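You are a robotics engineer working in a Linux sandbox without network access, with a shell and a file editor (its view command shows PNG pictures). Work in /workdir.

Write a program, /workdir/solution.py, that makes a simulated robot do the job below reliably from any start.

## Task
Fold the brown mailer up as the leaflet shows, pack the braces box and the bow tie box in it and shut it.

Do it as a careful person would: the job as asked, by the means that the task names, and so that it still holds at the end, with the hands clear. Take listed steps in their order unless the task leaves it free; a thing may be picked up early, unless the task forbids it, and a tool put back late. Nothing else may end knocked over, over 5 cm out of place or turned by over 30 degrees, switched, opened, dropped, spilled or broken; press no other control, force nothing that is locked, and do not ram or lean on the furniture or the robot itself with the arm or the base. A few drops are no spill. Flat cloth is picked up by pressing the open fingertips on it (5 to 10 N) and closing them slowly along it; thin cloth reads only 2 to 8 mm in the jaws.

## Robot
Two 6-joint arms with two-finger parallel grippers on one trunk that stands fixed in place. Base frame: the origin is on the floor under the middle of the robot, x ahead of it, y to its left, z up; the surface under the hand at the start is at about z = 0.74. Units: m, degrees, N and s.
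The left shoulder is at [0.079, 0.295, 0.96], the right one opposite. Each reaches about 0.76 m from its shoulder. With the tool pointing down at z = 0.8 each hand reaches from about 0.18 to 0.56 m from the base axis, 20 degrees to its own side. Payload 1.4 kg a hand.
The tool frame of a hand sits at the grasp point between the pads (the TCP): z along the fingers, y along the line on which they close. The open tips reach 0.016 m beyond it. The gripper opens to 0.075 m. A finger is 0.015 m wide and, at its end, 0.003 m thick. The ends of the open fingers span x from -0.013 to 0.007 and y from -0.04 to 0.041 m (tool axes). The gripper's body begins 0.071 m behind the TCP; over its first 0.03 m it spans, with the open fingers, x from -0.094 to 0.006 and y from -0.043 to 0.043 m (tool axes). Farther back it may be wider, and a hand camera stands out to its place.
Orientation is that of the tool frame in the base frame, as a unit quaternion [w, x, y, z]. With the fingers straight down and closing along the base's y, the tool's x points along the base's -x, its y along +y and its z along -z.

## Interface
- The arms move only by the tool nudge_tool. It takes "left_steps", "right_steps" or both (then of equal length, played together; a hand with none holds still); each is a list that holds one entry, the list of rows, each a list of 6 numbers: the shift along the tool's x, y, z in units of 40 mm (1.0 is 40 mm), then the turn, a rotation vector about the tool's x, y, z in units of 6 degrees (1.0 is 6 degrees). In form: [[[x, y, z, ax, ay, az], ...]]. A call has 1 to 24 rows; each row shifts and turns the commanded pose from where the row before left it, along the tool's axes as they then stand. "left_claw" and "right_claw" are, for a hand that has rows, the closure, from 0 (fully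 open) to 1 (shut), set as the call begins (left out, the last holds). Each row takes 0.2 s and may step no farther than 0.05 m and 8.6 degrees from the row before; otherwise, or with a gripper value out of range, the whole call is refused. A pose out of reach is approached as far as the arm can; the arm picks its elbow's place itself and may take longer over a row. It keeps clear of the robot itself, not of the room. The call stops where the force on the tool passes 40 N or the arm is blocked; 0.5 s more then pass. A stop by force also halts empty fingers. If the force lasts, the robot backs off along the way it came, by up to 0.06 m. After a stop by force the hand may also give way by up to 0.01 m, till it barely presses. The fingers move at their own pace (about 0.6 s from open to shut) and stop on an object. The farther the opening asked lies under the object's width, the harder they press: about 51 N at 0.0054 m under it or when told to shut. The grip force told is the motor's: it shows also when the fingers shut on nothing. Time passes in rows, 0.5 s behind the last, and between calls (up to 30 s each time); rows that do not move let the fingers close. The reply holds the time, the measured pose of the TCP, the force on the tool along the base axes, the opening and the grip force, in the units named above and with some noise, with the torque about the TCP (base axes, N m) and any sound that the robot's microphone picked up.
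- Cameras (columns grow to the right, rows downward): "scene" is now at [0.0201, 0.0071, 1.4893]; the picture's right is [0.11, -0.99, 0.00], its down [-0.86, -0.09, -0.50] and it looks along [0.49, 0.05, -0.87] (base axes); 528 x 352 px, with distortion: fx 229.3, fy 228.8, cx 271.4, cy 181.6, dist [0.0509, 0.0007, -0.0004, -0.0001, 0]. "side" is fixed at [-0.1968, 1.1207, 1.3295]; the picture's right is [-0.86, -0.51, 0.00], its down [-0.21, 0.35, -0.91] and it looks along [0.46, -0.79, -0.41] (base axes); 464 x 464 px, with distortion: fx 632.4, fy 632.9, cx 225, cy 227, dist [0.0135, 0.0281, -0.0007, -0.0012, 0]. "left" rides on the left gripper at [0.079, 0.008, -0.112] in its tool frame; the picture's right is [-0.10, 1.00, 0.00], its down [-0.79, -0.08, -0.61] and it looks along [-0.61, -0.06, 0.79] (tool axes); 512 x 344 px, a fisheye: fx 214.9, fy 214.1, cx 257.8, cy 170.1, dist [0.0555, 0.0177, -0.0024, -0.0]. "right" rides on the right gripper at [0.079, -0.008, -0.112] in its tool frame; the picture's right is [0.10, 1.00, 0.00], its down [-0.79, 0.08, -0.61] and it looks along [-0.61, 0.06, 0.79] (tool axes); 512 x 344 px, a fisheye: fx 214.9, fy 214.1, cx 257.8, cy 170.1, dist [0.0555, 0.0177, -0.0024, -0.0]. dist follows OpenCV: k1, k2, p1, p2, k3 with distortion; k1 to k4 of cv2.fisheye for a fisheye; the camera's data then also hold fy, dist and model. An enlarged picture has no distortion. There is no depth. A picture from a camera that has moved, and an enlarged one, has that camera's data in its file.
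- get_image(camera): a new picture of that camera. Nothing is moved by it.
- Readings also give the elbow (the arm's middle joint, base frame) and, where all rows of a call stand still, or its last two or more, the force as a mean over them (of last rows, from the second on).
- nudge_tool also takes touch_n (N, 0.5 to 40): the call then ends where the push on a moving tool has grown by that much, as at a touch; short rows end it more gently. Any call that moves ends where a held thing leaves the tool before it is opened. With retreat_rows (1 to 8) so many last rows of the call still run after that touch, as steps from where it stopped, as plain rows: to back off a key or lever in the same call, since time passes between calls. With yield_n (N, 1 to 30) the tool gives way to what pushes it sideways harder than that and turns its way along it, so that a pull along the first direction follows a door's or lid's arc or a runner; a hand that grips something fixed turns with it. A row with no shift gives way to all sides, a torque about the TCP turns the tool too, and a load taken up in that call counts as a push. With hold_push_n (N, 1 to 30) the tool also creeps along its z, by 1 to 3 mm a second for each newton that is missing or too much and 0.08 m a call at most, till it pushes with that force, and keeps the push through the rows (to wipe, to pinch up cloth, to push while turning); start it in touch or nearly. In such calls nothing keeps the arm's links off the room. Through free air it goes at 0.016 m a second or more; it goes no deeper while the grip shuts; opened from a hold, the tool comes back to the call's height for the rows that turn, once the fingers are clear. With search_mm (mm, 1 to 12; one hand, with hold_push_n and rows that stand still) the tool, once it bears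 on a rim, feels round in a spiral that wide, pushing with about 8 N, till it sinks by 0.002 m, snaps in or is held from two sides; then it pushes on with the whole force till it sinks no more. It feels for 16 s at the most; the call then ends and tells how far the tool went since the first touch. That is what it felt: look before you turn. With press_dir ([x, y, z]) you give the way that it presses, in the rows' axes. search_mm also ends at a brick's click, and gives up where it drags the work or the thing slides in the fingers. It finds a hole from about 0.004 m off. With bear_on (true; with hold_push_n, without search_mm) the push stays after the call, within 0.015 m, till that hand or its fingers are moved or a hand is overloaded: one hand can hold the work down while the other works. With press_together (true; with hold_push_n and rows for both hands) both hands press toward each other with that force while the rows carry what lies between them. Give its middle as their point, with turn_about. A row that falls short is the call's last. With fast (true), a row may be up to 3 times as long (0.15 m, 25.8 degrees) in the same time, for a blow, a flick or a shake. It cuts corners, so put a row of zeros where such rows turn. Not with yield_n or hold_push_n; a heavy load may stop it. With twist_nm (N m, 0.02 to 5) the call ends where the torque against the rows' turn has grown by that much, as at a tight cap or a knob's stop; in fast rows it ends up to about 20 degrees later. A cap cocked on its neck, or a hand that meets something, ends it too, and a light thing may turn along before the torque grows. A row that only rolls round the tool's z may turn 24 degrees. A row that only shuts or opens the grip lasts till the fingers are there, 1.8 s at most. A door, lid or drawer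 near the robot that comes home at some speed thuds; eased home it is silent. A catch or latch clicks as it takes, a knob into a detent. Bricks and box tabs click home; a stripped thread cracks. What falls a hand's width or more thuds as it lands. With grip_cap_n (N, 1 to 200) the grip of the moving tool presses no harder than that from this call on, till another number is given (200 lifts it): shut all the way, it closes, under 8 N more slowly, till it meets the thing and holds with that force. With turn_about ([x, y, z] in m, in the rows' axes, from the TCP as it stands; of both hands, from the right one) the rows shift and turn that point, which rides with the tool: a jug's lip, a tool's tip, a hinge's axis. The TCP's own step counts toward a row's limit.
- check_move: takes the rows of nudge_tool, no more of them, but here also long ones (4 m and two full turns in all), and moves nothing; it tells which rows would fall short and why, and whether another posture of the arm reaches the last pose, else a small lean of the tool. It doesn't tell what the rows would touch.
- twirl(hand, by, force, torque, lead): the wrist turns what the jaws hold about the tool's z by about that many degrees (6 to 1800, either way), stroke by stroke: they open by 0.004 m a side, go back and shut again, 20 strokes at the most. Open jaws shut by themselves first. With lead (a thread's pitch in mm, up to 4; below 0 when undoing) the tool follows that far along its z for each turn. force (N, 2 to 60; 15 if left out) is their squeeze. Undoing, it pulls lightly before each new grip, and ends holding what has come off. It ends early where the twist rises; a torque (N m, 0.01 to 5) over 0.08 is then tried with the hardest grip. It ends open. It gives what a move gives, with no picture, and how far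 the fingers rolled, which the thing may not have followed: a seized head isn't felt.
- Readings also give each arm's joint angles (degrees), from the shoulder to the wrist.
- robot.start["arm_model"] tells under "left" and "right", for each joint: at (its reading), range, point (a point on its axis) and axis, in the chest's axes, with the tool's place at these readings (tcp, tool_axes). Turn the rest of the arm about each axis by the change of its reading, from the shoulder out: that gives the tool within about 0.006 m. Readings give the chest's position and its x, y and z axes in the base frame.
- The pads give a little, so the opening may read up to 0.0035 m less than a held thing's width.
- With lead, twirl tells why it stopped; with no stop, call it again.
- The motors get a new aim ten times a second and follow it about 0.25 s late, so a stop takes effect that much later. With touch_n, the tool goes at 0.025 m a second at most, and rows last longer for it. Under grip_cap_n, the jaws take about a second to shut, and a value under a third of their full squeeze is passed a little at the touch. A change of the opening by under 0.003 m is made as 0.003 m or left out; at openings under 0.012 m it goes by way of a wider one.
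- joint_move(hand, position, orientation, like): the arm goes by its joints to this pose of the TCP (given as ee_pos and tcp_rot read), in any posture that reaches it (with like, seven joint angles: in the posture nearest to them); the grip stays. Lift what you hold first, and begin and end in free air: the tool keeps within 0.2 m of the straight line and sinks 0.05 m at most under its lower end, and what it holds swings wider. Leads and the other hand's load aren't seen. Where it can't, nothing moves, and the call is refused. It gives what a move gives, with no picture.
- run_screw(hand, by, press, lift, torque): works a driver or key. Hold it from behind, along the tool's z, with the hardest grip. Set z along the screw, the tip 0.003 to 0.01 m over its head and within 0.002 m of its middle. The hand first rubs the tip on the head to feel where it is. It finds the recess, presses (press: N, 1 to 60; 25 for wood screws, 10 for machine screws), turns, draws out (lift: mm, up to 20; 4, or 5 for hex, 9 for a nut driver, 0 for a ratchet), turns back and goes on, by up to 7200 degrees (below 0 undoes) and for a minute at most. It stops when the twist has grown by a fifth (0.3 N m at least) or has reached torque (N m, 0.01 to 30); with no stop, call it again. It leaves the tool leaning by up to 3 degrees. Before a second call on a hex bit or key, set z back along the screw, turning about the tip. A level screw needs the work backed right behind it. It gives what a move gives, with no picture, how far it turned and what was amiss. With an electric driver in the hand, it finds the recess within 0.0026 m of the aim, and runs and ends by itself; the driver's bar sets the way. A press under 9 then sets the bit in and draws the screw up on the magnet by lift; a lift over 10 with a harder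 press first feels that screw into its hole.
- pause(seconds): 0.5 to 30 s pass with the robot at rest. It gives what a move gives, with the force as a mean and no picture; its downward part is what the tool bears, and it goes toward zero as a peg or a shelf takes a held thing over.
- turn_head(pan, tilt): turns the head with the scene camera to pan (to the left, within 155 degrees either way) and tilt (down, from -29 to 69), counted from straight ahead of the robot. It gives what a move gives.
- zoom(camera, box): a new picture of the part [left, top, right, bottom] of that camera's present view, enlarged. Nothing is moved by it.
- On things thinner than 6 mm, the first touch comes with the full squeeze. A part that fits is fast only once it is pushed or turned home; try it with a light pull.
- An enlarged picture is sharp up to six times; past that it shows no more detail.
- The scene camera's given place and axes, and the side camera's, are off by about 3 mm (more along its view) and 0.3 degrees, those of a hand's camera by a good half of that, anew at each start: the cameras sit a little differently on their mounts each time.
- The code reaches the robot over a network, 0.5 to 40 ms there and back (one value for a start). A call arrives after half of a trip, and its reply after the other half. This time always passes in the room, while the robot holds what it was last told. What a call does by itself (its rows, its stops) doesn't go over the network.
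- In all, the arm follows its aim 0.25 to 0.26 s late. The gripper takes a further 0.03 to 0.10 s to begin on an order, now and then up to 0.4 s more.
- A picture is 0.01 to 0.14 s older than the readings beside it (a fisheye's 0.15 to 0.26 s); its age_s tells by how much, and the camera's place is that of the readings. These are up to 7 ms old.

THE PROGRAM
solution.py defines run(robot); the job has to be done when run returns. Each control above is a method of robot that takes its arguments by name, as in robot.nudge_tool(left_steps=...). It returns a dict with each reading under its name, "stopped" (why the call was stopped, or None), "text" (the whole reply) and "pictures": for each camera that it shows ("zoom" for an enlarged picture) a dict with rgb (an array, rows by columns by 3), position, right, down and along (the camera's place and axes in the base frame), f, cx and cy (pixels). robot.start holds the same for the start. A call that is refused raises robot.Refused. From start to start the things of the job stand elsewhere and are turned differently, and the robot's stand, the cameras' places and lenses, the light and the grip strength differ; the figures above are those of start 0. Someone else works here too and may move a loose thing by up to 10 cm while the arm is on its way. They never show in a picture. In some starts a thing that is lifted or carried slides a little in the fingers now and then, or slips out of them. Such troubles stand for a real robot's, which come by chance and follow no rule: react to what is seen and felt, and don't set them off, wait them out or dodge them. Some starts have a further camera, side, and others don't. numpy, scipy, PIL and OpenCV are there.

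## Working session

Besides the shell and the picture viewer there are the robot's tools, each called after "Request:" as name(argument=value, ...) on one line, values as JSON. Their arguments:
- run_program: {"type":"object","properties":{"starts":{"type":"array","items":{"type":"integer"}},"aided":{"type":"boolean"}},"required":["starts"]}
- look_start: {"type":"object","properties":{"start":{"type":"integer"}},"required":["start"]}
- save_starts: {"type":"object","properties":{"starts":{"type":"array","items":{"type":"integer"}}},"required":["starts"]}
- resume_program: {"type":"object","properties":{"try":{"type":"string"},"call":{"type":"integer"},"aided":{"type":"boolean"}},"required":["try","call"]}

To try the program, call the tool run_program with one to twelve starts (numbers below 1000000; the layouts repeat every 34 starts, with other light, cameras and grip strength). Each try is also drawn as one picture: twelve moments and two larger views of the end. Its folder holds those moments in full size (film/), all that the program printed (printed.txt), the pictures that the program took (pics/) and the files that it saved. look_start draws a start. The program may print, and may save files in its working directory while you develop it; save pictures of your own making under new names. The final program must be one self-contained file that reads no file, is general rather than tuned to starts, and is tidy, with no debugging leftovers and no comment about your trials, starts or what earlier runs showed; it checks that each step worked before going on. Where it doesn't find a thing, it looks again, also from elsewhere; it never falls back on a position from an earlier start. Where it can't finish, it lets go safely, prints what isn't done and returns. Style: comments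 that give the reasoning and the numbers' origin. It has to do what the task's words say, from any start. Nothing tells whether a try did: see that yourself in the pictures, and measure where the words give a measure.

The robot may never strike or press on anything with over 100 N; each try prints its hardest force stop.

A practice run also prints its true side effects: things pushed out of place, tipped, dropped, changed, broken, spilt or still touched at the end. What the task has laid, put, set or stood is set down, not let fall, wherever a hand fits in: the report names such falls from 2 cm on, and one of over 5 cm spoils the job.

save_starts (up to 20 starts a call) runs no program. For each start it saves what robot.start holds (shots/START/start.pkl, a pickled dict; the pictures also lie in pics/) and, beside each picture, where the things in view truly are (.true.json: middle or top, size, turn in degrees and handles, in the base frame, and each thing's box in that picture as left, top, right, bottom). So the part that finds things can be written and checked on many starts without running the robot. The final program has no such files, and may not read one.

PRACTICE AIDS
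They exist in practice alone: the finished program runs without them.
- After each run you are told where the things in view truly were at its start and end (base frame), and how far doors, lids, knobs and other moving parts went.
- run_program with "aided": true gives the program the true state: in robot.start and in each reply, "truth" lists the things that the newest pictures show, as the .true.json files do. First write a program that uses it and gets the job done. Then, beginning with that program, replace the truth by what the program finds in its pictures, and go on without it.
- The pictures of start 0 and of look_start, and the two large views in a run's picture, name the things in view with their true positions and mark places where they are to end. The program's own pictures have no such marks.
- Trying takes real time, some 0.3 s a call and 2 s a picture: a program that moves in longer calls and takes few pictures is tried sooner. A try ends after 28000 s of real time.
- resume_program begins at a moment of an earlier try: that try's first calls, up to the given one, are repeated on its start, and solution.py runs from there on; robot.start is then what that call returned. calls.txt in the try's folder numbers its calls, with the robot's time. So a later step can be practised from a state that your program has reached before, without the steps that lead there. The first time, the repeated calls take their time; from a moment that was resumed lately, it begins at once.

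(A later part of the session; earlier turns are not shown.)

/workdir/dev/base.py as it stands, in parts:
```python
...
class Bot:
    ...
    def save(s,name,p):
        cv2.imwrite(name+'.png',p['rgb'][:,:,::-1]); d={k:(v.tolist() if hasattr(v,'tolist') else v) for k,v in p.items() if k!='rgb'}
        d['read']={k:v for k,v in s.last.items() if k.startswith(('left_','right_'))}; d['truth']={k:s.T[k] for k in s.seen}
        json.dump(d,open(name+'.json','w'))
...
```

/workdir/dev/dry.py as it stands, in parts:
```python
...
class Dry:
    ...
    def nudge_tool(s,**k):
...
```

View /workdir/dev/f112.png

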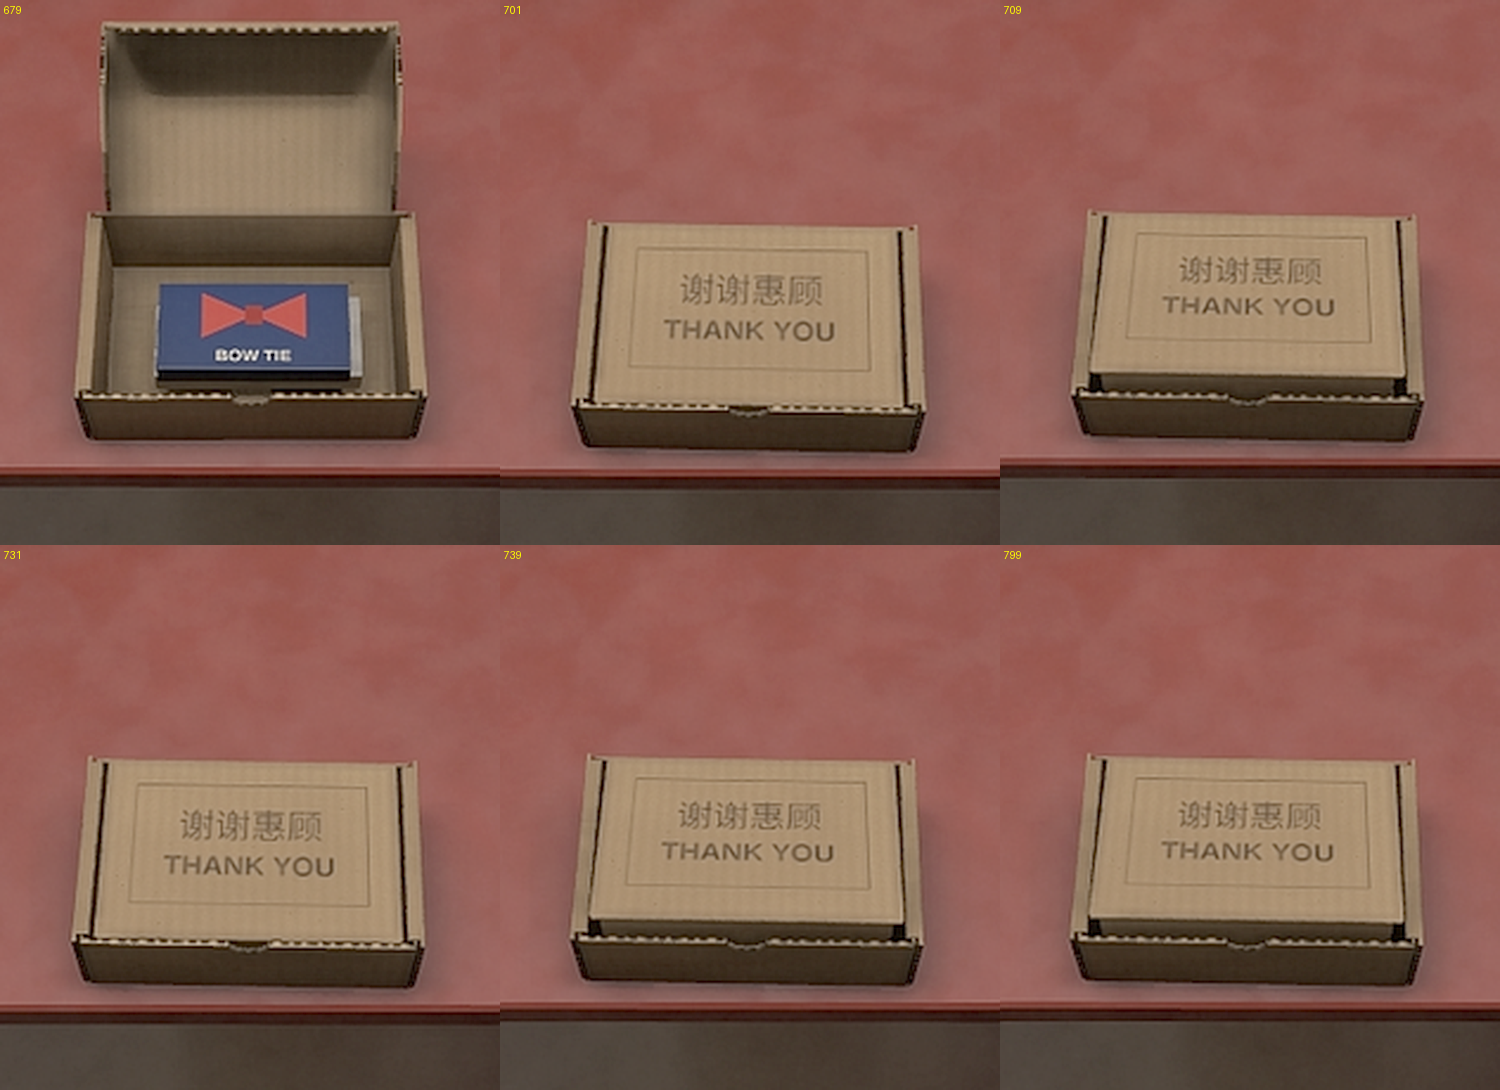

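```bash
cd /workdir && cat dev/dbg.py | head -80; sed -n 1257,1292p cand_134.py; sed -n 837,878p cand_134.py; cat > solution.py <<'E'
def lid(r):
    T={t['name']:t for t in r['truth']} if isinstance(r['truth'],list) else r['truth']
    return {k[13:]:(v.get('now'),[round(x,4) for x in v['centre']]) for k,v in T.items() if any(w in k for w in('lid','tuck','front wall','back wall'))}
def run(robot):
    r=robot.get_image(camera='scene'); print(r.get('time'),lid(r))
    for s in (5,10,30,30,30):
        t=robot.pause(seconds=s)['time']
        r=robot.get_image(camera='scene'); print(t,lid(r))
E
```

```text
import sys,os,json,pickle,re; sys.path.insert(0,'/workdir/src')
from see import *
np.set_printoptions(precision=1,suppress=True,linewidth=200)
LOG=open('log.txt','w')
def log(*a): print(*a,file=LOG,flush=True)
AB={'front wall':'F','back wall':'B','lid':'lid','tuck flap':'tuck'}
for s_,c_ in (('left','l'),('right','r')):
    for n_,a_ in (('front ear','fe'),('back ear','be'),('outer wall','o'),('wall top','t'),('inner wall','i'),('lid wing','w')): AB[s_+' '+n_]=c_+a_
class Spy:
    """wraps the robot: keeps truth, logs odd replies"""
    watch=True
    def __init__(s,r):
        s.r=r; s.start={**pickle.load(open(f'/workdir/shots/{start_no()%34}/start.pkl','rb')),**r.start} if 'arm_model' not in r.start else r.start; s.Refused=r.Refused; s.n=0; s.T={}; s.seen=[]; s.note(r.start); s.cams={}; s.last=r.start
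    def note(s,r):
        if 'truth' in r:
            s.seen=[t['name'].replace('brown mailer ','') for t in r['truth']]
            s.T.update(zip(s.seen,r['truth']))
    def __getattr__(s,name):
        def f(**k):
            b=s.T.get('brown mailer'); w0={n:s.T[n]['now'] for n in s.T if 'wing' in n or n=='lid'}; s.n+=1; r=getattr(s.r,name)(**k); s.note(r); c=s.T.get('brown mailer')
            if getattr(type(s),'wings',0):
                for n,a in w0.items():
                    if abs(s.T[n]['now']-a)>2: import inspect; log('   ww',s.n,n,a,s.T[n]['now'],'/'.join(f'{f.function}:{f.lineno}' for f in inspect.stack()[::-1] if f.filename.endswith(('job.py','fold.py','pack.py','drops.py')) and f.function!='go'))
            if b and c and s.watch:
                d=1000*(np.array(c['centre'])-b['centre'])
                if np.linalg.norm(d)>4 or abs(wrap(c['yaw']-b['yaw']))>2:
                    import inspect; log('   ~~',s.n,name,d.round(),c['yaw']-b['yaw'],'/'.join(f'{f.function}:{f.lineno}' for f in inspect.stack()[::-1] if f.filename.endswith(('job.py','fold.py','pack.py')) and f.function!='go'))
            if name in('nudge_tool','joint_move','pause'):
                s.last=r
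                ex=[l for l in r['text'].split('\n') if l.strip() and not l.startswith(('time','left_','right_','chest','head','left joints','right joints','stops so far'))]
                if 'held thing' in (r['stopped'] or '') and len(ex)<2: return r
                if ex or r['stopped']: log('   >>',s.n,(r['stopped'] or '')[:70],[e[:90] for e in ex if not e.startswith('stopped')])
            return r
        return f
    def A(s,*ks):
        d={AB[n]:s.T[n]['now'] for n in s.seen if n in AB}
        return ' '.join(f"{k}={d[k]:.0f}" if k in d else k+'=?' for k in (ks or sorted(d)))
    def a(s,k):
        return [s.T[n]['now'] for n in s.T if AB.get(n)==k][0]
    def box(s):
        t=s.T['brown mailer']; return f"c={np.array(t['centre'])*1000} yaw={t['yaw']} tilt={t['tilt']}"
    def snap(s,cam,P=None,rad=150,name=None):
        if cam not in s.cams or P is None or cam in HANDS: p=s.get_image(camera=cam)['pictures'][cam]; s.cams[cam]=Camera(p)
        if P is not None:
            c=s.cams[cam]; u,v=c.project(P)[0]; r=rad*c.f[0]/np.linalg.norm(P-c.pose.p); H,W=c.rgb.shape[:2]; w=r*W/H
            p=s.zoom(camera=cam,box=[float(max(0,u-w)),float(max(0,v-r)),float(min(W,u+w)),float(min(H,v+r))])['pictures']['zoom']
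        if name: cv2.imwrite(name+'.png',p['rgb'][:,:,::-1])
        return p
def start_no(): return int(re.search(r'start(\d+)',os.getcwd()).group(1))
DOWN=np.diag([-1.,1,-1])
def rest(h): return Pose((300,420*(1 if h=='left' else -1),1000),DOWN)
def views(arm,B,n=8):
    C=[]
    for dx,dy in ((-60,60),(40,60),(-60,-40),(40,-40),(0,0)):
        for yaw in range(-160,161,40):
            for tilt in ((0,0),(0,35),(35,0),(-35,0),(0,-25)):
                R=rot((0,0,yaw))@DOWN@rot((*tilt,0)); P=Pose(B.p+(dx,dy*arm.side,110),R)
                c=P*(79,0,-112); al=R@(-0.61,0,0.79)
                if al[2]>-0.55 or np.linalg.norm(c+al*(TABLE-c[2])/al[2]-B*(0,30,0))>120 or (P*(-44,0,-190))[0]<240: continue
                q,miss=arm.joints_for(P,arm.first_guess(P))
                if miss<1 and arm.margin(q)>8: C.append((q,P))
    Q=np.array([c[0] for c in C])*(2,2,2,1,1,.5); I=[int(np.argmin(np.linalg.norm(Q-Q.mean(0),axis=1)))]
    while len(I)<n: I.append(int(np.argmax(np.linalg.norm(Q[:,None]-Q[I],axis=2).min(1))))
    return [C[i][1] for i in sorted(I,key=lambda i:C[i][0][5])]
def setup(robot):
    r=Spy(robot); H=Hands(r); f=f'/workdir/dev/cal{start_no()}.pkl'
    for h in HANDS: H.jump(h,rest(h))
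    if 'dry' in os.getcwd() and not os.path.exists(f):
        t=r.T['brown mailer']; return r,H,on_table(t['centre'][0]*1000,t['centre'][1]*1000,t['yaw'])
    if not os.path.exists(f):
        t=r.T['brown mailer']; B=on_table(t['centre'][0]*1000,t['centre'][1]*1000,t['yaw']); S=[]
        for h in HANDS:
            for P in views(H.arms[h],B):
                H.jump(h,P); H.call('pause',seconds=0.5); s=Sight(H.arms[h],H.call('get_image',camera=h)['pictures'][h])
                if s.match(B): S.append(s)
            H.jump(h,rest(h))
        B,cost=calibrate(H.arms,S,B); log('cal',len(S),cost,B.p,B.yaw)
        pickle.dump(({h:H.arms[h].error for h in HANDS},B),open(f,'wb'))
    e,B=pickle.load(open(f,'rb'))
    for h in HANDS: H.arms[h].error=e[h]; H.jump(h,rest(h))
class Folder(Job):
    """The leaflet's folds. Points are given on the flat blank's right half, with the crease distances of LAYOUT.

    Most folds are swept by a finger behind the flap. Its path is that of a spot on the flap, so it does not rub,
    and the few newtons of push take up the arm's lag and the fingers' flex.
    """

    # ---- Holding the work

    def hold(self, hand, point, tilt, lean, roll=92, gap=0, force=28, height=CARD):
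        """Presses the card down with the finger ends, which come in from 50 mm above the walls.

        28 N resist some 12 N sideways at a friction of 0.45, and stay under the 40 N at which a call stops.
        """
        def way(z, force=0):
            return self.way(hand, (*point, height + z), tilt, lean, roll=roll, push=-force * UP)

        self.approach(hand, way(12), gap, back=113 - height, up=20)
        self.go(hand, way(0), way(-2, force), step=5)

    def release(self, hand):
        """Ends a hold, backing out to well above the walls."""
        self.withdraw(hand, back=max(50, TABLE + 120 - self.arms[hand].pose.p[2]), up=20)

    def finger_place(self, hand, finger=0):
        """Where the finger ends are in the mailer's frame, mirrored for the left hand; finger as in way."""
        s = SIDE[hand]
        return self.box.inv() * (self.arms[hand].pose * (TIP - (0, s * finger, 0))) * (s, 1, 1)

    def pinches(self, hand):
        """One layer of card reads 2 mm between the pads, and empty jaws read 0."""
        return 1 < self.arms[hand].gap < 4

    def on_side_wall(self, hand, height=21, force=0, y=0, lean=33):
        """The waypoint astride a locked side wall, whose middle lies at x = 90.5."""
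        return self.way(hand, (90.5, y, height), 0, lean, push=-force * UP)
    def leaning(self, hand, tip, lean):
        """The pose with the finger ends at this place in which the tool leans toward its own shoulder."""
        away = tip - self.arms[hand].points[0]
        R = rot(np.degrees(np.arctan2(away[1], away[0])) * UP) @ rot((0, -lean, 0)) @ DOWN
        return Pose(tip - R @ TIP, R)

    def way(self, hand, point, tilt=0, lean=0, yaw=0, roll=0, push=(0, 0, 0), finger=0):
        """A waypoint (pose, force) in the mailer's frame, given for the right hand and mirrored for the left.

        The tool stands on the point with its camera toward the robot. It then rolls about itself, leans toward the
        robot, tilts toward its own side and swings round toward the robot by yaw. finger is how far outward of the
        middle of the jaws the spot lies that is put on the point. These four angles are everywhere chosen to keep
        the gripper's body clear of the card and of the other hand, and the wrist's joints inside their limits.
        """
        s = SIDE[hand]
        upright = axes(-UP, (s * sin(roll), -cos(roll), 0))
        R = self.box.R @ rot(-s * yaw * UP) @ rot((0, s * tilt, 0)) @ rot((lean, 0, 0)) @ upright
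        tip = self.box * (vec(*point) * (s, 1, 1))
        return Pose(tip - R @ (TIP - (0, s * finger, 0)), R), self.box.R @ (vec(*push) * (s, 1, 1))

    def staging(self, hand, pose, back, up, out):
        """Poses in free air: behind and above this one, ahead or back where the arm is most at ease, then outward."""
        poses = [(pose * Pose((0, 0, -back))).shifted((ahead, 0, up)) for ahead in (0, up / 2, -up / 2)]
        above = max(poses, key=lambda p: min(self.arms[hand].ease(p), 20))
        return [above] + [above.shifted((0, -out * SIDE[hand], 0))] * (out > 0)

    def approach(self, hand, way, gap=0, back=50, up=60, out=0):
        """Brings a hand from its rest to a waypoint, from behind and above, and the last 10 mm along its fingers."""
        *nearer, first = self.staging(hand, way[0], back, up, out)
        if abs(self.arms[hand].gap - gap) > 20:
            self.go(hand, self.arms[hand].aim, gap=gap, grip_cap_n=200)
        self.hands.jump(hand, first)
        self.go(hand, *nearer, way[0] * Pose((0, 0, -10)), way, gap=gap, grip_cap_n=200)

    def withdraw(self, hand, back=50, up=60, out=0):
        """Takes the push off, backs out along the fingers and goes to rest."""
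        pose = self.arms[hand].aim
        self.go(hand, pose, pose * Pose((0, 0, -back)), *self.staging(hand, pose, back, up, out))
        self.rest(hand)

    # ---- Looking
```

Request:
resume_program(try="135_start112", call=656, aided=true)

```text
start 112: the program ran to its end; ended at 1104 s after 11 calls; force stops 2, the hardest at 42 N; side effects: none; picture: runs/136_start112/film.png
truly, at the start (base frame, m): brown mailer middle [0.464, 0.006, 0.741], turned -58.0 degrees; braces box middle [0.47, -0.401, 0.749], turned 28.0 degrees; brown mailer inside top [0.468, 0.008, 0.743], turned -58.0 degrees; bow tie box middle [0.655, 0.305, 0.749], turned 65.0 degrees; brown mailer front wall middle [0.391, -0.039, 0.741], turned to 0.0 degrees (shut 90.0, open 0.0); brown mailer right front ear middle [0.452, -0.136, 0.741], turned to -0.0 degrees (shut 90.0, open 0.0); brown mailer left front ear middle [0.331, 0.059, 0.741], turned to -0.0 degrees (shut 90.0, open 0.0); brown mailer right outer wall middle [0.53, -0.099, 0.741], turned to -0.0 degrees (shut 90.0, open 0.0); brown mailer right wall top middle [0.548, -0.128, 0.741], turned to 0.0 degrees (shut 90.0, open 0.0); brown mailer right inner wall middle [0.565, -0.156, 0.741], turned to 0.0 degrees (shut 90.0, open 0.0); brown mailer left outer wall middle [0.399, 0.112, 0.741], turned to -0.0 degrees (shut 90.0, open 0.0); brown mailer left inner wall middle [0.363, 0.169, 0.741], turned to 0.0 degrees (shut 90.0, open 0.0); brown mailer left wall top middle [0.381, 0.14, 0.741], turned to 0.0 degrees (shut 90.0, open 0.0); brown mailer back wall middle [0.538, 0.052, 0.741], turned to -0.0 degrees (shut 90.0, open 0.0); brown mailer right back ear middle [0.598, -0.046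, 0.741], turned to 0.0 degrees (shut 90.0, open 0.0); brown mailer left back ear middle [0.476, 0.149, 0.741], turned to 0.0 degrees (shut 90.0, open 0.0)
truly, at the end (base frame, m): brown mailer middle [0.371, 0.003, 0.741], turned -91.0 degrees; braces box middle [0.371, -0.001, 0.752], turned 89.0 degrees; brown mailer inside top [0.375, 0.003, 0.743], turned -91.0 degrees; bow tie box middle [0.369, 0.001, 0.77], turned -91.0 degrees; brown mailer left wall top middle [0.373, 0.093, 0.803], turned to 83.6 degrees (shut 90.0, open 0.0); brown mailer right wall top middle [0.37, -0.088, 0.803], turned to 89.8 degrees (shut 90.0, open 0.0); brown mailer left front ear middle [0.341, 0.093, 0.771], turned to 89.5 degrees (shut 90.0, open 0.0); brown mailer left outer wall middle [0.373, 0.096, 0.772], turned to 89.6 degrees (shut 90.0, open 0.0); brown mailer left inner wall middle [0.373, 0.089, 0.773], turned to 95.7 degrees (shut 90.0, open 0.0); brown mailer left lid wing middle [0.373, 0.083, 0.779], turned to 94.6 degrees (shut 90.0, open 0.0); brown mailer right front ear middle [0.338, -0.087, 0.771], turned to 89.5 degrees (shut 90.0, open 0.0); brown mailer right outer wall middle [0.37, -0.091, 0.772], turned to 89.5 degrees (shut 90.0, open 0.0); brown mailer left back ear middle [0.404, 0.092, 0.77], turned to 89.5 degrees (shut 90.0, open 0.0); brown mailer right inner wall middle [0.37, -0.084, 0.773], turned to 89.5 degrees (shut 90.0, open 0.0); brown mailer right lid wing middle [0.37, -0.078, 0.779], turned to 93.8 degrees (shut 90.0, open 0.0); brown mailer right back ear middle [0.401, -0.088, 0.77], turned to 89.5 degrees (shut 90.0, open 0.0)
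truly, parts that move: brown mailer front wall turns from 90 (shut) to 0 (open) degrees: 0 at the start, -0.1 to 147.3 on the way, 89.2 at the end; brown mailer right front ear turns from 90 (shut) to 0 (open) degrees: -0 at the start, -28.8 to 151.9 on the way, 89.5 at the end; brown mailer left front ear turns from 90 (shut) to 0 (open) degrees: -0 at the start, -22.4 to 149 on the way, 89.5 at the end; brown mailer right outer wall turns from 90 (shut) to 0 (open) degrees: -0 at the start, -0.3 to 90.4 on the way, 89.5 at the end; brown mailer right wall top turns from 90 (shut) to 0 (open) degrees: 0 at the start, 0 to 98 on the way, 89.8 at the end; brown mailer right inner wall turns from 90 (shut) to 0 (open) degrees: 0 at the start, -0.3 to 110.3 on the way, 89.5 at the end; brown mailer left outer wall turns from 90 (shut) to 0 (open) degrees: -0 at the start, -0.1 to 90.4 on the way, 89.6 at the end; brown mailer left inner wall turns from 90 (shut) to 0 (open) degrees: 0 at the start, 0 to 109.9 on the way, 95.7 at the end
None {'left lid wing': (94.6, [0.373, 0.083, 0.779]), 'right lid wing': (93.8, [0.37, -0.078, 0.779])}
1002.2 {'left lid wing': (94.6, [0.373, 0.083, 0.779]), 'right lid wing': (93.8, [0.37, -0.078, 0.779])}
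1012.8 {'left lid wing': (94.6, [0.373, 0.083, 0.779]), 'right lid wing': (93.8, [0.37, -0.078, 0.779])}
1043.3 {'left lid wing': (94.6, [0.373, 0.083, 0.779]), 'right lid wing': (93.8, [0.37, -0.078, 0.779])}
1073.9 {'left lid wing': (94.6, [0.373, 0.083, 0.779]), 'right lid wing': (93.8, [0.37, -0.078, 0.779])}
1104.5 {'left lid wing': (94.6, [0.373, 0.083, 0.779]), 'right lid wing': (93.8, [0.37, -0.078, 0.779])}
```

```bash
cd /workdir && cat > solution.py <<'E'
import numpy as np, cv2
from scipy.spatial.transform import Rotation
def lid(r):
    T={t['name']:t for t in r['truth']}
    return {k[13:]:(v.get('now'),[round(x*1000) for x in v['centre']]) for k,v in T.items() if any(w in k for w in('lid','tuck','front wall','back wall')) or k=='brown mailer'}
def run(robot):
    r=robot.pause(seconds=0.5)
    def look(n):
        p=robot.get_image(camera='right'); cv2.imwrite(f'h{n}.png',p['pictures']['right']['rgb'][:,:,::-1])
        q=robot.get_image(camera='scene'); print(n,np.round(np.array(r['right_ee_pos'])*1000,1),r['right_ft_force'],{**lid(p),**lid(q)})
    look(0)
    for n in range(1,13):
        w,x,y,z=r['right_tcp_rot']; R=Rotation.from_quat([x,y,z,w]).as_matrix()
        d=R.T@np.array([0,0,4 if n<11 else 20.])/40
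        r=robot.nudge_tool(right_steps=[[[*d,0,0,0]]]); look(n)
E
```

```text
(no output)
```

Request:
resume_program(try="135_start112", call=661, aided=true)

```text
start 112: the program ran to its end; ended at 1018 s after 39 calls; force stops 0; side effects: none; picture: runs/137_start112/film.png
truly, at the start (base frame, m): brown mailer middle [0.464, 0.006, 0.741], turned -58.0 degrees; braces box middle [0.47, -0.401, 0.749], turned 28.0 degrees; brown mailer inside top [0.468, 0.008, 0.743], turned -58.0 degrees; bow tie box middle [0.655, 0.305, 0.749], turned 65.0 degrees; brown mailer front wall middle [0.391, -0.039, 0.741], turned to 0.0 degrees (shut 90.0, open 0.0); brown mailer right front ear middle [0.452, -0.136, 0.741], turned to -0.0 degrees (shut 90.0, open 0.0); brown mailer left front ear middle [0.331, 0.059, 0.741], turned to -0.0 degrees (shut 90.0, open 0.0); brown mailer right outer wall middle [0.53, -0.099, 0.741], turned to -0.0 degrees (shut 90.0, open 0.0); brown mailer right wall top middle [0.548, -0.128, 0.741], turned to 0.0 degrees (shut 90.0, open 0.0); brown mailer right inner wall middle [0.565, -0.156, 0.741], turned to 0.0 degrees (shut 90.0, open 0.0); brown mailer left outer wall middle [0.399, 0.112, 0.741], turned to -0.0 degrees (shut 90.0, open 0.0); brown mailer left inner wall middle [0.363, 0.169, 0.741], turned to 0.0 degrees (shut 90.0, open 0.0); brown mailer left wall top middle [0.381, 0.14, 0.741], turned to 0.0 degrees (shut 90.0, open 0.0); brown mailer back wall middle [0.538, 0.052, 0.741], turned to -0.0 degrees (shut 90.0, open 0.0); brown mailer right back ear middle [0.598, -0.046, 0.741], turned to 0.0 degrees (shut 90.0, open 0.0); brown mailer left back ear middle [0.476, 0.149, 0.741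], turned to 0.0 degrees (shut 90.0, open 0.0)
truly, at the end (base frame, m): brown mailer middle [0.369, 0.001, 0.741], turned -91.0 degrees; brown mailer lid middle [0.369, 0.001, 0.801], turned to 90.8 degrees (shut 90.0, open 0.0); brown mailer tuck flap middle [0.315, 0.002, 0.772], turned to 88.8 degrees (shut 90.0, open 0.0); brown mailer front wall middle [0.312, 0.002, 0.772], turned to 89.3 degrees (shut 90.0, open 0.0); brown mailer right wall top middle [0.367, -0.089, 0.803], turned to 89.8 degrees (shut 90.0, open 0.0); brown mailer left wall top middle [0.371, 0.091, 0.803], turned to 83.6 degrees (shut 90.0, open 0.0); brown mailer right lid wing middle [0.367, -0.08, 0.778], turned to 93.8 degrees (shut 90.0, open 0.0); brown mailer right front ear middle [0.335, -0.088, 0.771], turned to 89.5 degrees (shut 90.0, open 0.0); brown mailer right inner wall middle [0.367, -0.085, 0.773], turned to 89.5 degrees (shut 90.0, open 0.0); brown mailer left lid wing middle [0.371, 0.081, 0.778], turned to 94.6 degrees (shut 90.0, open 0.0); brown mailer right outer wall middle [0.367, -0.093, 0.772], turned to 89.5 degrees (shut 90.0, open 0.0); brown mailer back wall middle [0.425, 0.0, 0.772], turned to 91.1 degrees (shut 90.0, open 0.0); brown mailer left inner wall middle [0.371, 0.087, 0.773], turned to 95.7 degrees (shut 90.0, open 0.0); brown mailer left outer wall middle [0.371, 0.094, 0.772], turned to 89.6 degrees (shut 90.0, open 0.0)
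truly, parts that move: brown mailer front wall turns from 90 (shut) to 0 (open) degrees: 0 at the start, 0 to 89.3 on the way, 89.3 at the end; brown mailer right front ear turns from 90 (shut) to 0 (open) degrees: -0 at the start, -0 to 89.5 on the way, 89.5 at the end; brown mailer left front ear turns from 90 (shut) to 0 (open) degrees: -0 at the start, -0 to -0 on the way, -0 at the end; brown mailer right outer wall turns from 90 (shut) to 0 (open) degrees: -0 at the start, -0 to 89.5 on the way, 89.5 at the end; brown mailer right wall top turns from 90 (shut) to 0 (open) degrees: 0 at the start, 0 to 89.8 on the way, 89.8 at the end; brown mailer right inner wall turns from 90 (shut) to 0 (open) degrees: 0 at the start, 0 to 89.5 on the way, 89.5 at the end; brown mailer left outer wall turns from 90 (shut) to 0 (open) degrees: -0 at the start, -0 to 89.6 on the way, 89.6 at the end; brown mailer left inner wall turns from 90 (shut) to 0 (open) degrees: 0 at the start, 0 to 95.7 on the way, 95.7 at the end
[315, 2, 771]), 'front wall': (89.3, [312, 2, 772]), 'right lid wing': (93.8, [368, -79, 778]), 'left lid wing': (94.6, [371, 81, 778]), 'back wall': (91.1, [425, 0, 772])}
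5 [329.3 -26.  815. ] [0.4, -0.9, -1.0] {'': (None, [369, 1, 741]), 'tuck flap': (88.8, [315, 2, 772]), 'front wall': (89.3, [312, 2, 772]), 'lid': (90.8, [369, 1, 801]), 'right lid wing': (93.8, [367, -80, 778]), 'left lid wing': (94.6, [371, 81, 778]), 'back wall': (91.1, [425, 0, 772])}
6 [328.7 -26.  818.6] [-0.5, -1.1, -2.1] {'': (None, [369, 1, 741]), 'lid': (90.8, [369, 1, 801]), 'tuck flap': (88.8, [315, 2, 772]), 'front wall': (89.3, [312, 2, 772]), 'right lid wing': (93.8, [367, -80, 778]), 'left lid wing': (94.6, [371, 81, 778]), 'back wall': (91.1, [425, 0, 772])}
7 [329.7 -25.4 823.6] [0.9, 0.1, -1.2] {'': (None, [369, 1, 741]), 'lid': (90.8, [369, 1, 801]), 'tuck flap': (88.8, [315, 2, 772]), 'front wall': (89.3, [312, 2, 772]), 'right lid wing': (93.8, [367, -80, 778]), 'left lid wing': (94.6, [371, 81, 778]), 'back wall': (91.1, [425, 0, 772])}
8 [328.8 -25.6 827.5] [1.1, 0.8, -1.4] {'': (None, [369, 1, 741]), 'lid': (90.8, [369, 1, 801]), 'tuck flap': (88.8, [315, 2, 772]), 'front wall': (89.3, [312, 2, 772]), 'right lid wing': (93.8, [367, -80, 778]), 'left lid wing': (94.6, [371, 81, 778]), 'back wall': (91.1, [425, 0, 772])}
9 [329.  -25.8 830.1] [0.3, 0.1, -0.7] {'': (None, [369, 1, 741]), 'lid': (90.8, [369, 1, 801]), 'tuck flap': (88.8, [315, 2, 772]), 'front wall': (89.3, [312, 2, 772]), 'right lid wing': (93.8, [367, -80, 778]), 'left lid wing': (94.6, [371, 81, 778]), 'back wall': (91.1, [425, 0, 772])}
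10 [329.3 -25.7 835.3] [1.7, 2.1, -0.2] {'': (None, [369, 1, 741]), 'lid': (90.8, [369, 1, 801]), 'tuck flap': (88.8, [315, 2, 772]), 'front wall': (89.3, [312, 2, 772]), 'right lid wing': (93.8, [367, -80, 778]), 'left lid wing': (94.6, [371, 81, 778]), 'back wall': (91.1, [425, 0, 772])}
11 [329.8 -26.5 854.3] [1.3, 1.1, -1.7] {'': (None, [369, 1, 741]), 'lid': (90.8, [369, 1, 801]), 'tuck flap': (88.8, [315, 2, 772]), 'front wall': (89.3, [312, 2, 772]), 'right lid wing': (93.8, [367, -80, 778]), 'left lid wing': (94.6, [371, 81, 778]), 'back wall': (91.1, [425, 0, 772])}
12 [329.6 -26.7 874.1] [0.1, -0.7, -2.3] {'': (None, [369, 1, 741]), 'lid': (90.8, [369, 1, 801]), 'tuck flap': (88.8, [315, 2, 772]), 'front wall': (89.3, [312, 2, 772]), 'right lid wing': (93.8, [367, -80, 778]), 'left lid wing': (94.6, [371, 81, 778]), 'back wall': (91.1, [425, 0, 772])}
```

```bash
cd /workdir && head -5 runs/137_start112/printed.txt | cut -c1-330; python3 - <<'E'
from PIL import Image
ims=[Image.open(f'/workdir/runs/137_start112/h{n}.png').crop((130,60,390,260)).resize((520,400),Image.LANCZOS).point(lambda v:min(255,int(255*(v/255)**0.65))) for n in (0,3,6)]
M=Image.new('RGB',(1560,400))
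for k,i in enumerate(ims): M.paste(i,(k*520,0))
M.save('/workdir/dev/f112b.png')
E
cat > solution.py <<'E'
import numpy as np, cv2
def lid(r):
    T={t['name']:t for t in r['truth']}
    return {k[13:]:(v.get('now'),[round(x*1000) for x in v['centre']]) for k,v in T.items() if any(w in k for w in('lid','tuck','front wall','back wall')) or k=='brown mailer'}
def run(robot):
    print(robot.start['text'][:900])
    for n in range(3):
        p=robot.get_image(camera='right'); q=robot.get_image(camera='scene'); print(n,{**lid(p),**lid(q)})
        robot.pause(seconds=1)
E
```

```text
0 [338.7 -21.1 806.6] [-1.4, -1.2, 20.9] {'': (None, [371, 3, 741]), 'lid': (91.4, [372, 3, 800]), 'tuck flap': (88.1, [318, 4, 771]), 'front wall': (89.3, [314, 4, 772]), 'right lid wing': (93.8, [371, -78, 778]), 'left lid wing': (94.6, [374, 83, 778]), 'back wall': (91.0, [427, 2, 772])}
1 [339.1 -21.  807.2] [-1.8, 0.1, 14.9] {'': (None, [371, 3, 741]), 'lid': (91.4, [372, 3, 800]), 'tuck flap': (88.1, [318, 4, 771]), 'front wall': (89.3, [314, 4, 772]), 'right lid wing': (93.8, [371, -78, 778]), 'left lid wing': (94.6, [374, 83, 778]), 'back wall': (91.0, [427, 2, 772])}
2 [339.2 -21.1 808.3] [-0.8, -1.3, 6.5] {'': (None, [371, 3, 741]), 'lid': (91.4, [372, 3, 800]), 'tuck flap': (88.1, [318, 4, 771]), 'front wall': (89.3, [314, 4, 772]), 'right lid wing': (93.8, [371, -78, 778]), 'left lid wing': (94.6, [374, 83, 778]), 'back wall': (91.0, [427, 2, 772])}
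3 [338.8 -20.7 809.2] [2.6, 2.9, 1.3] {'': (None, [371, 3, 741]), 'lid': (91.3, [372, 3, 800]), 'tuck flap': (88.2, [317, 4, 771]), 'front wall': (89.3, [314, 4, 772]), 'right lid wing': (93.8, [371, -78, 778]), 'left lid wing': (94.6, [373, 83, 778]), 'back wall': (91.1, [427, 2, 772])}
4 [333.4 -23.  810.9] [0.6, 0.8, 0.6] {'': (None, [369, 1, 741]), 'lid': (90.9, [369, 1, 800]), 'tuck flap': (88.7, [315, 2, 771]), 'front wall': (89.3, [312, 2, 772]), 'right lid wing': (93.8, [368, -79, 778]), 'left lid wing': (94.6, [371, 81, 778]), 'back wall': (91.1, [425, 0, 772])}
```

View /workdir/dev/f112b.png

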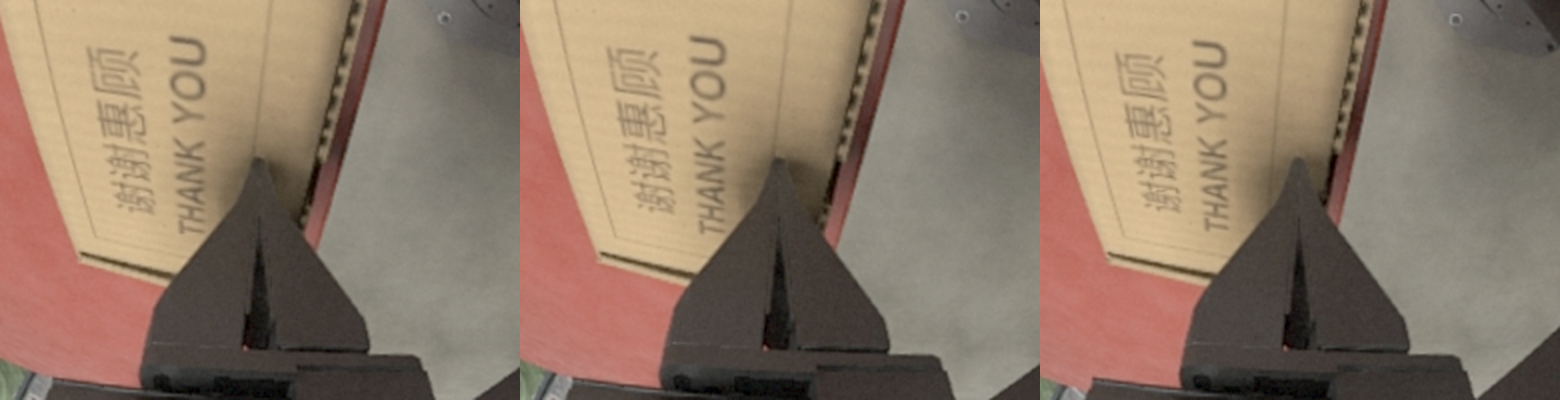

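Request:
resume_program(try="135_start112", call=662, aided=true)

```text
start 112: the program ran to its end; ended at 1015 s after 9 calls; force stops 0; side effects: none; picture: runs/138_start112/film.png
truly, at the start (base frame, m): brown mailer middle [0.464, 0.006, 0.741], turned -58.0 degrees; braces box middle [0.47, -0.401, 0.749], turned 28.0 degrees; brown mailer inside top [0.468, 0.008, 0.743], turned -58.0 degrees; bow tie box middle [0.655, 0.305, 0.749], turned 65.0 degrees; brown mailer front wall middle [0.391, -0.039, 0.741], turned to 0.0 degrees (shut 90.0, open 0.0); brown mailer right front ear middle [0.452, -0.136, 0.741], turned to -0.0 degrees (shut 90.0, open 0.0); brown mailer left front ear middle [0.331, 0.059, 0.741], turned to -0.0 degrees (shut 90.0, open 0.0); brown mailer right outer wall middle [0.53, -0.099, 0.741], turned to -0.0 degrees (shut 90.0, open 0.0); brown mailer right wall top middle [0.548, -0.128, 0.741], turned to 0.0 degrees (shut 90.0, open 0.0); brown mailer right inner wall middle [0.565, -0.156, 0.741], turned to 0.0 degrees (shut 90.0, open 0.0); brown mailer left outer wall middle [0.399, 0.112, 0.741], turned to -0.0 degrees (shut 90.0, open 0.0); brown mailer left inner wall middle [0.363, 0.169, 0.741], turned to 0.0 degrees (shut 90.0, open 0.0); brown mailer left wall top middle [0.381, 0.14, 0.741], turned to 0.0 degrees (shut 90.0, open 0.0); brown mailer back wall middle [0.538, 0.052, 0.741], turned to -0.0 degrees (shut 90.0, open 0.0); brown mailer right back ear middle [0.598, -0.046, 0.741], turned to 0.0 degrees (shut 90.0, open 0.0); brown mailer left back ear middle [0.476, 0.149, 0.741], turned to 0.0 degrees (shut 90.0, open 0.0)
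truly, at the end (base frame, m): brown mailer middle [0.371, 0.003, 0.741], turned -91.0 degrees; brown mailer lid middle [0.373, 0.003, 0.813], turned to 78.5 degrees (shut 90.0, open 0.0); brown mailer tuck flap middle [0.318, 0.004, 0.796], turned to 98.9 degrees (shut 90.0, open 0.0); brown mailer front wall middle [0.314, 0.004, 0.772], turned to 89.3 degrees (shut 90.0, open 0.0); brown mailer right wall top middle [0.37, -0.088, 0.803], turned to 89.8 degrees (shut 90.0, open 0.0); brown mailer right lid wing middle [0.367, -0.078, 0.791], turned to 93.8 degrees (shut 90.0, open 0.0); brown mailer left lid wing middle [0.369, 0.083, 0.791], turned to 94.6 degrees (shut 90.0, open 0.0); brown mailer left wall top middle [0.373, 0.093, 0.803], turned to 83.6 degrees (shut 90.0, open 0.0); brown mailer right inner wall middle [0.37, -0.084, 0.773], turned to 89.5 degrees (shut 90.0, open 0.0); brown mailer right outer wall middle [0.37, -0.091, 0.772], turned to 89.5 degrees (shut 90.0, open 0.0); brown mailer back wall middle [0.427, 0.002, 0.772], turned to 90.9 degrees (shut 90.0, open 0.0); brown mailer left inner wall middle [0.373, 0.089, 0.773], turned to 95.7 degrees (shut 90.0, open 0.0); brown mailer left outer wall middle [0.373, 0.096, 0.772], turned to 89.6 degrees (shut 90.0, open 0.0)
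truly, parts that move: brown mailer front wall turns from 90 (shut) to 0 (open) degrees: 0 at the start, 0 to 89.3 on the way, 89.3 at the end; brown mailer right front ear turns from 90 (shut) to 0 (open) degrees: -0 at the start, -0 to 89.5 on the way, 89.5 at the end; brown mailer left front ear turns from 90 (shut) to 0 (open) degrees: -0 at the start, -0 to -0 on the way, -0 at the end; brown mailer right outer wall turns from 90 (shut) to 0 (open) degrees: -0 at the start, -0 to 89.5 on the way, 89.5 at the end; brown mailer right wall top turns from 90 (shut) to 0 (open) degrees: 0 at the start, 0 to 89.8 on the way, 89.8 at the end; brown mailer right inner wall turns from 90 (shut) to 0 (open) degrees: 0 at the start, 0 to 89.5 on the way, 89.5 at the end; brown mailer left outer wall turns from 90 (shut) to 0 (open) degrees: -0 at the start, -0 to 89.6 on the way, 89.6 at the end; brown mailer left inner wall turns from 90 (shut) to 0 (open) degrees: 0 at the start, 0 to 95.7 on the way, 95.7 at the end
time: 1010.3
left_ee_pos: [0.2907, 0.4312, 1.0147]
left_tcp_rot: [0.153, -0.259, 0.953, 0.044]
left_ft_force: [-0.5, 0.7, -0.3]
left_moment: [-0.02, 0.01, 0.0]
left_finger_gap: 0.0
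left_finger_force: 39.6
left_joint angles: [-29.4, -8.4, 0.0, 104.0, 66.0, 90.7, 1.0]
left_elbow: [0.044, 0.2911, 1.221]
right_ee_pos: [0.3327, -0.0292, 0.875]
right_tcp_rot: [-0.084, 0.708, -0.701, -0.015]
right_ft_force: [0.0, -0.6, -2.3]
right_moment: [0.04, -0.03, -0.01]
right_finger_gap: 0.0
right_finger_force: 40.3
right_joint angles: [48.7, 25.9, 0.0, 96.2, 48.1, 88.9, -41.7]
right_elbow: [0.149, -0.198, 1.1969]
right joints allow a turn about the tool's z of: [170.0, -70.0]
chest position: [0.0002, 0.0, 0.9599]
chest axes: [[1.0, 0.0, 0.0], [0.0, 1.0, 0.0], [0.0, 0.0, 1.0]]
head pan, tilt: [0.1, 60.1]
stops so far: 2, the hardest at 42 N
0 {'': (None, [371, 3, 741]), 'lid': (78.5, [373, 3, 813]), 'tuck flap': (98.9, [318, 4, 796]), 'front wall': (89.3, [314, 4, 772]), 'right lid wing': (93.8, [367, -78, 791]), 'left lid wing': (94.6, [369, 83, 791]), 'back wall': (90.9, [427, 2, 772])}
1 {'': (None, [371, 3, 741]), 'lid': (78.5, [373, 3, 813]), 'tuck flap': (98.9, [318, 4, 796]), 'front wall': (89.3, [314, 4, 772]), 'right lid wing': (93.8, [367, -78, 791]), 'left lid wing': (94.6, [369, 83, 791]), 'back wall': (90.9, [427, 2, 772])}
2 {'': (None, [371, 3, 741]), 'lid': (78.5, [373, 3, 813]), 'tuck flap': (98.9, [318, 4, 796]), 'front wall': (89.3, [314, 4, 772]), 'right lid wing': (93.8, [367, -78, 791]), 'left lid wing': (94.6, [369, 83, 791]), 'back wall': (90.9, [427, 2, 772])}
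```

```bash
cd /workdir && W=170 dev/S 133 'track.*lid=(8|9|7)' | head -60; cat > solution.py <<'E'
import numpy as np, cv2
from scipy.spatial.transform import Rotation
def run(robot):
    r=robot.pause(seconds=0.5)
    w,x,y,z=r['right_tcp_rot']; R=Rotation.from_quat([x,y,z,w]).as_matrix()
    up=R.T@np.array([0,0,1.]); back=np.array([0,0,-1.])
    def lid():
        T={t['name']:t for t in robot.get_image(camera='right')['truth']}
        return [T.get('brown mailer '+n,{}).get('now') for n in ('lid','tuck flap')],[round(1000*v) for v in T['brown mailer']['centre'][:2]]
    def go(ds):
        for i in range(0,len(ds),24): q=robot.nudge_tool(right_steps=[[[*(d/40),0,0,0] for d in ds[i:i+24]]])
        return q
    V={'fast up':[up*25]*2,'fast back':[back*25]*2,'12 up':[up*12.5]*4,'6 up':[up*6]*2+[up*19]*2,'3 up':[up*3]*4+[up*19]*2,'1.5 back':[back*1.5]*8+[back*19]*2}
    for rep in range(2):
        for name,ds in V.items():
            ds=[up*1.25]*8+ds
            a=lid(); go(ds); b=lid()
            tot=sum(ds); q=go([-tot*0.7/3]*3+[-tot*0.3/8]*8); q=robot.pause(seconds=1)
            print(name,a[0],'->',b,'again',q['right_ft_force'][2])
E
```

```text
[95] close call 639 t 990  
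  track [371.5  -1.6 -91.1] [377,1,0 y-91 t0]  lid=92/91
[96] close call 593 t 930  
  track [377.8   7.1 -92.7] [374,7,0 y-93 t0]  lid=92/91
[97] close call 649 t 986  
  track [368.7  -4.7 -90.6] [374,-3,0 y-90 t0]  lid=92/91
[98] close call 598 t 918  
  track [371.8  -3.9 -92.2] [375,-2,0 y-92 t0]  lid=92/91
[99] close call 650 t 973  
  track [370.3  -1.5 -90.6] [382,0,0 y-91 t0]  lid=92/91
[100] close call 603 t 953  
  track [388.    7.2 -90.4] [383,2,0 y-92 t0]  lid=92/91
[101] close call 650 t 1005  
  track [374.   -2.9 -91.7] [370,-1,0 y-91 t0]  lid=92/91
[102] close call 643 t 974  
  track [370.   -4.7 -90.4] [375,-4,0 y-91 t0]  lid=92/91
[103] close call 659 t 1004  
  track [375.7  -1.8 -91. ] [376,-11,0 y-93 t0]  lid=92/91
[104] close call 629 t 958  
  track [375.9  -3.5 -91. ] [381,0,0 y-91 t0]  lid=90/91
[105] close call 626 t 938  
  track [370.8  -2.5 -90.3] [382,0,0 y-90 t0]  lid=92/91
[106] close call 634 t 981  
  track [377.6   8.  -91.5] [375,7,0 y-92 t0]  lid=92/91
```

Request:
resume_program(try="135_start112", call=661, aided=true)

```text
start 112: the program ran to its end; ended at 1098 s after 61 calls; force stops 0; side effects: wj mailer lid is still touched; picture: runs/139_start112/film.png
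truly, at the start (base frame, m): brown mailer middle [0.464, 0.006, 0.741], turned -58.0 degrees; braces box middle [0.47, -0.401, 0.749], turned 28.0 degrees; brown mailer inside top [0.468, 0.008, 0.743], turned -58.0 degrees; bow tie box middle [0.655, 0.305, 0.749], turned 65.0 degrees; brown mailer front wall middle [0.391, -0.039, 0.741], turned to 0.0 degrees (shut 90.0, open 0.0); brown mailer right front ear middle [0.452, -0.136, 0.741], turned to -0.0 degrees (shut 90.0, open 0.0); brown mailer left front ear middle [0.331, 0.059, 0.741], turned to -0.0 degrees (shut 90.0, open 0.0); brown mailer right outer wall middle [0.53, -0.099, 0.741], turned to -0.0 degrees (shut 90.0, open 0.0); brown mailer right wall top middle [0.548, -0.128, 0.741], turned to 0.0 degrees (shut 90.0, open 0.0); brown mailer right inner wall middle [0.565, -0.156, 0.741], turned to 0.0 degrees (shut 90.0, open 0.0); brown mailer left outer wall middle [0.399, 0.112, 0.741], turned to -0.0 degrees (shut 90.0, open 0.0); brown mailer left inner wall middle [0.363, 0.169, 0.741], turned to 0.0 degrees (shut 90.0, open 0.0); brown mailer left wall top middle [0.381, 0.14, 0.741], turned to 0.0 degrees (shut 90.0, open 0.0); brown mailer back wall middle [0.538, 0.052, 0.741], turned to -0.0 degrees (shut 90.0, open 0.0); brown mailer right back ear middle [0.598, -0.046, 0.741], turned to 0.0 degrees (shut 90.0, open 0.0); brown mailer left back ear middle [0.476, 0.149, 0.741], turned to 0.0 degrees (shut 90.0, open 0.0)
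truly, at the end (base frame, m): brown mailer middle [0.372, 0.003, 0.741], turned -91.0 degrees; brown mailer front wall middle [0.316, 0.004, 0.772], turned to 89.5 degrees (shut 90.0, open 0.0); brown mailer tuck flap middle [0.319, 0.004, 0.771], turned to 88.1 degrees (shut 90.0, open 0.0); brown mailer lid middle [0.373, 0.003, 0.8], turned to 91.5 degrees (shut 90.0, open 0.0); brown mailer right front ear middle [0.339, -0.087, 0.771], turned to 89.5 degrees (shut 90.0, open 0.0); brown mailer right lid wing middle [0.372, -0.078, 0.778], turned to 93.8 degrees (shut 90.0, open 0.0); brown mailer right wall top middle [0.371, -0.087, 0.803], turned to 89.7 degrees (shut 90.0, open 0.0); brown mailer right inner wall middle [0.371, -0.083, 0.773], turned to 89.6 degrees (shut 90.0, open 0.0); brown mailer left lid wing middle [0.375, 0.083, 0.778], turned to 94.5 degrees (shut 90.0, open 0.0); brown mailer left wall top middle [0.374, 0.093, 0.803], turned to 83.6 degrees (shut 90.0, open 0.0); brown mailer right outer wall middle [0.371, -0.091, 0.772], turned to 89.5 degrees (shut 90.0, open 0.0); brown mailer left inner wall middle [0.374, 0.089, 0.773], turned to 95.7 degrees (shut 90.0, open 0.0); brown mailer back wall middle [0.428, 0.002, 0.772], turned to 91.0 degrees (shut 90.0, open 0.0); brown mailer left outer wall middle [0.374, 0.096, 0.772], turned to 89.6 degrees (shut 90.0, open 0.0)
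truly, parts that move: brown mailer front wall turns from 90 (shut) to 0 (open) degrees: 0 at the start, 0 to 89.5 on the way, 89.5 at the end; brown mailer right front ear turns from 90 (shut) to 0 (open) degrees: -0 at the start, -0 to 89.5 on the way, 89.5 at the end; brown mailer left front ear turns from 90 (shut) to 0 (open) degrees: -0 at the start, -0 to -0 on the way, -0 at the end; brown mailer right outer wall turns from 90 (shut) to 0 (open) degrees: -0 at the start, -0 to 89.5 on the way, 89.5 at the end; brown mailer right wall top turns from 90 (shut) to 0 (open) degrees: 0 at the start, 0 to 89.8 on the way, 89.7 at the end; brown mailer right inner wall turns from 90 (shut) to 0 (open) degrees: 0 at the start, 0 to 89.6 on the way, 89.6 at the end; brown mailer left outer wall turns from 90 (shut) to 0 (open) degrees: -0 at the start, -0 to 89.6 on the way, 89.6 at the end; brown mailer left inner wall turns from 90 (shut) to 0 (open) degrees: 0 at the start, 0 to 95.7 on the way, 95.7 at the end
fast up [91.4, 88.1] -> ([84.9, 94.3], [371, 2]) again 24.5
fast back [91.5, 88.1] -> ([78.9, 98.7], [371, 3]) again 24.3
12 up [91.5, 88.1] -> ([84.9, 94.3], [371, 3]) again 22.3
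6 up [91.5, 88.1] -> ([84.9, 94.3], [372, 3]) again 25.3
3 up [91.5, 88.1] -> ([84.9, 94.3], [372, 3]) again 25.9
1.5 back [91.5, 88.1] -> ([85.0, 94.3], [372, 3]) again 23.5
fast up [91.5, 88.1] -> ([90.4, 89.2], [372, 3]) again 24.4
fast back [91.5, 88.1] -> ([90.4, 89.3], [372, 3]) again 23.9
12 up [91.5, 88.1] -> ([90.5, 89.1], [372, 3]) again 23.5
6 up [91.5, 88.1] -> ([90.8, 88.8], [372, 3]) again 23.4
3 up [91.5, 88.1] -> ([91.0, 88.6], [372, 3]) again 20.6
1.5 back [91.5, 88.1] -> ([91.1, 88.5], [372, 3]) again 22.4
```

```bash
cd /workdir && cat > dev/lid_exp.py <<'E'
import numpy as np, cv2
from scipy.spatial.transform import Rotation
def run(robot):
    r=robot.pause(seconds=0.5)
    w,x,y,z=r['right_tcp_rot']; R=Rotation.from_quat([x,y,z,w]).as_matrix()
    up=R.T@np.array([0,0,1.]); back=np.array([0,0,-1.])
    def lid():
        T={t['name']:t for t in robot.get_image(camera='right')['truth']}
        return [T.get('brown mailer '+n,{}).get('now') for n in ('lid','tuck flap','front wall','back wall','left lid wing','right lid wing')]
    def go(ds):
        for i in range(0,len(ds),24): q=robot.nudge_tool(right_steps=[[[*(d/40),0,0,0] for d in ds[i:i+24]]])
        h=[l for l in q['text'].split('\n') if 'heard' in l]
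        if h: print(h)
        return q
    for wait in WAITS:
        ds=[up*1.25]*8+[back*25]*2
        q=robot.pause(seconds=wait); a=lid(); go(ds); b=lid()
        print(q['time'],wait,q['right_ft_force'][2],a,'->',b[:3])
        tot=sum(ds); q=go([-tot*0.7/3]*3+[-tot*0.3/8]*8)
    go(ds)
E
(echo "WAITS=[30,1,1,1,30,1,1,1]"; cat dev/lid_exp.py) > solution.py
```

```text
(no output)
```

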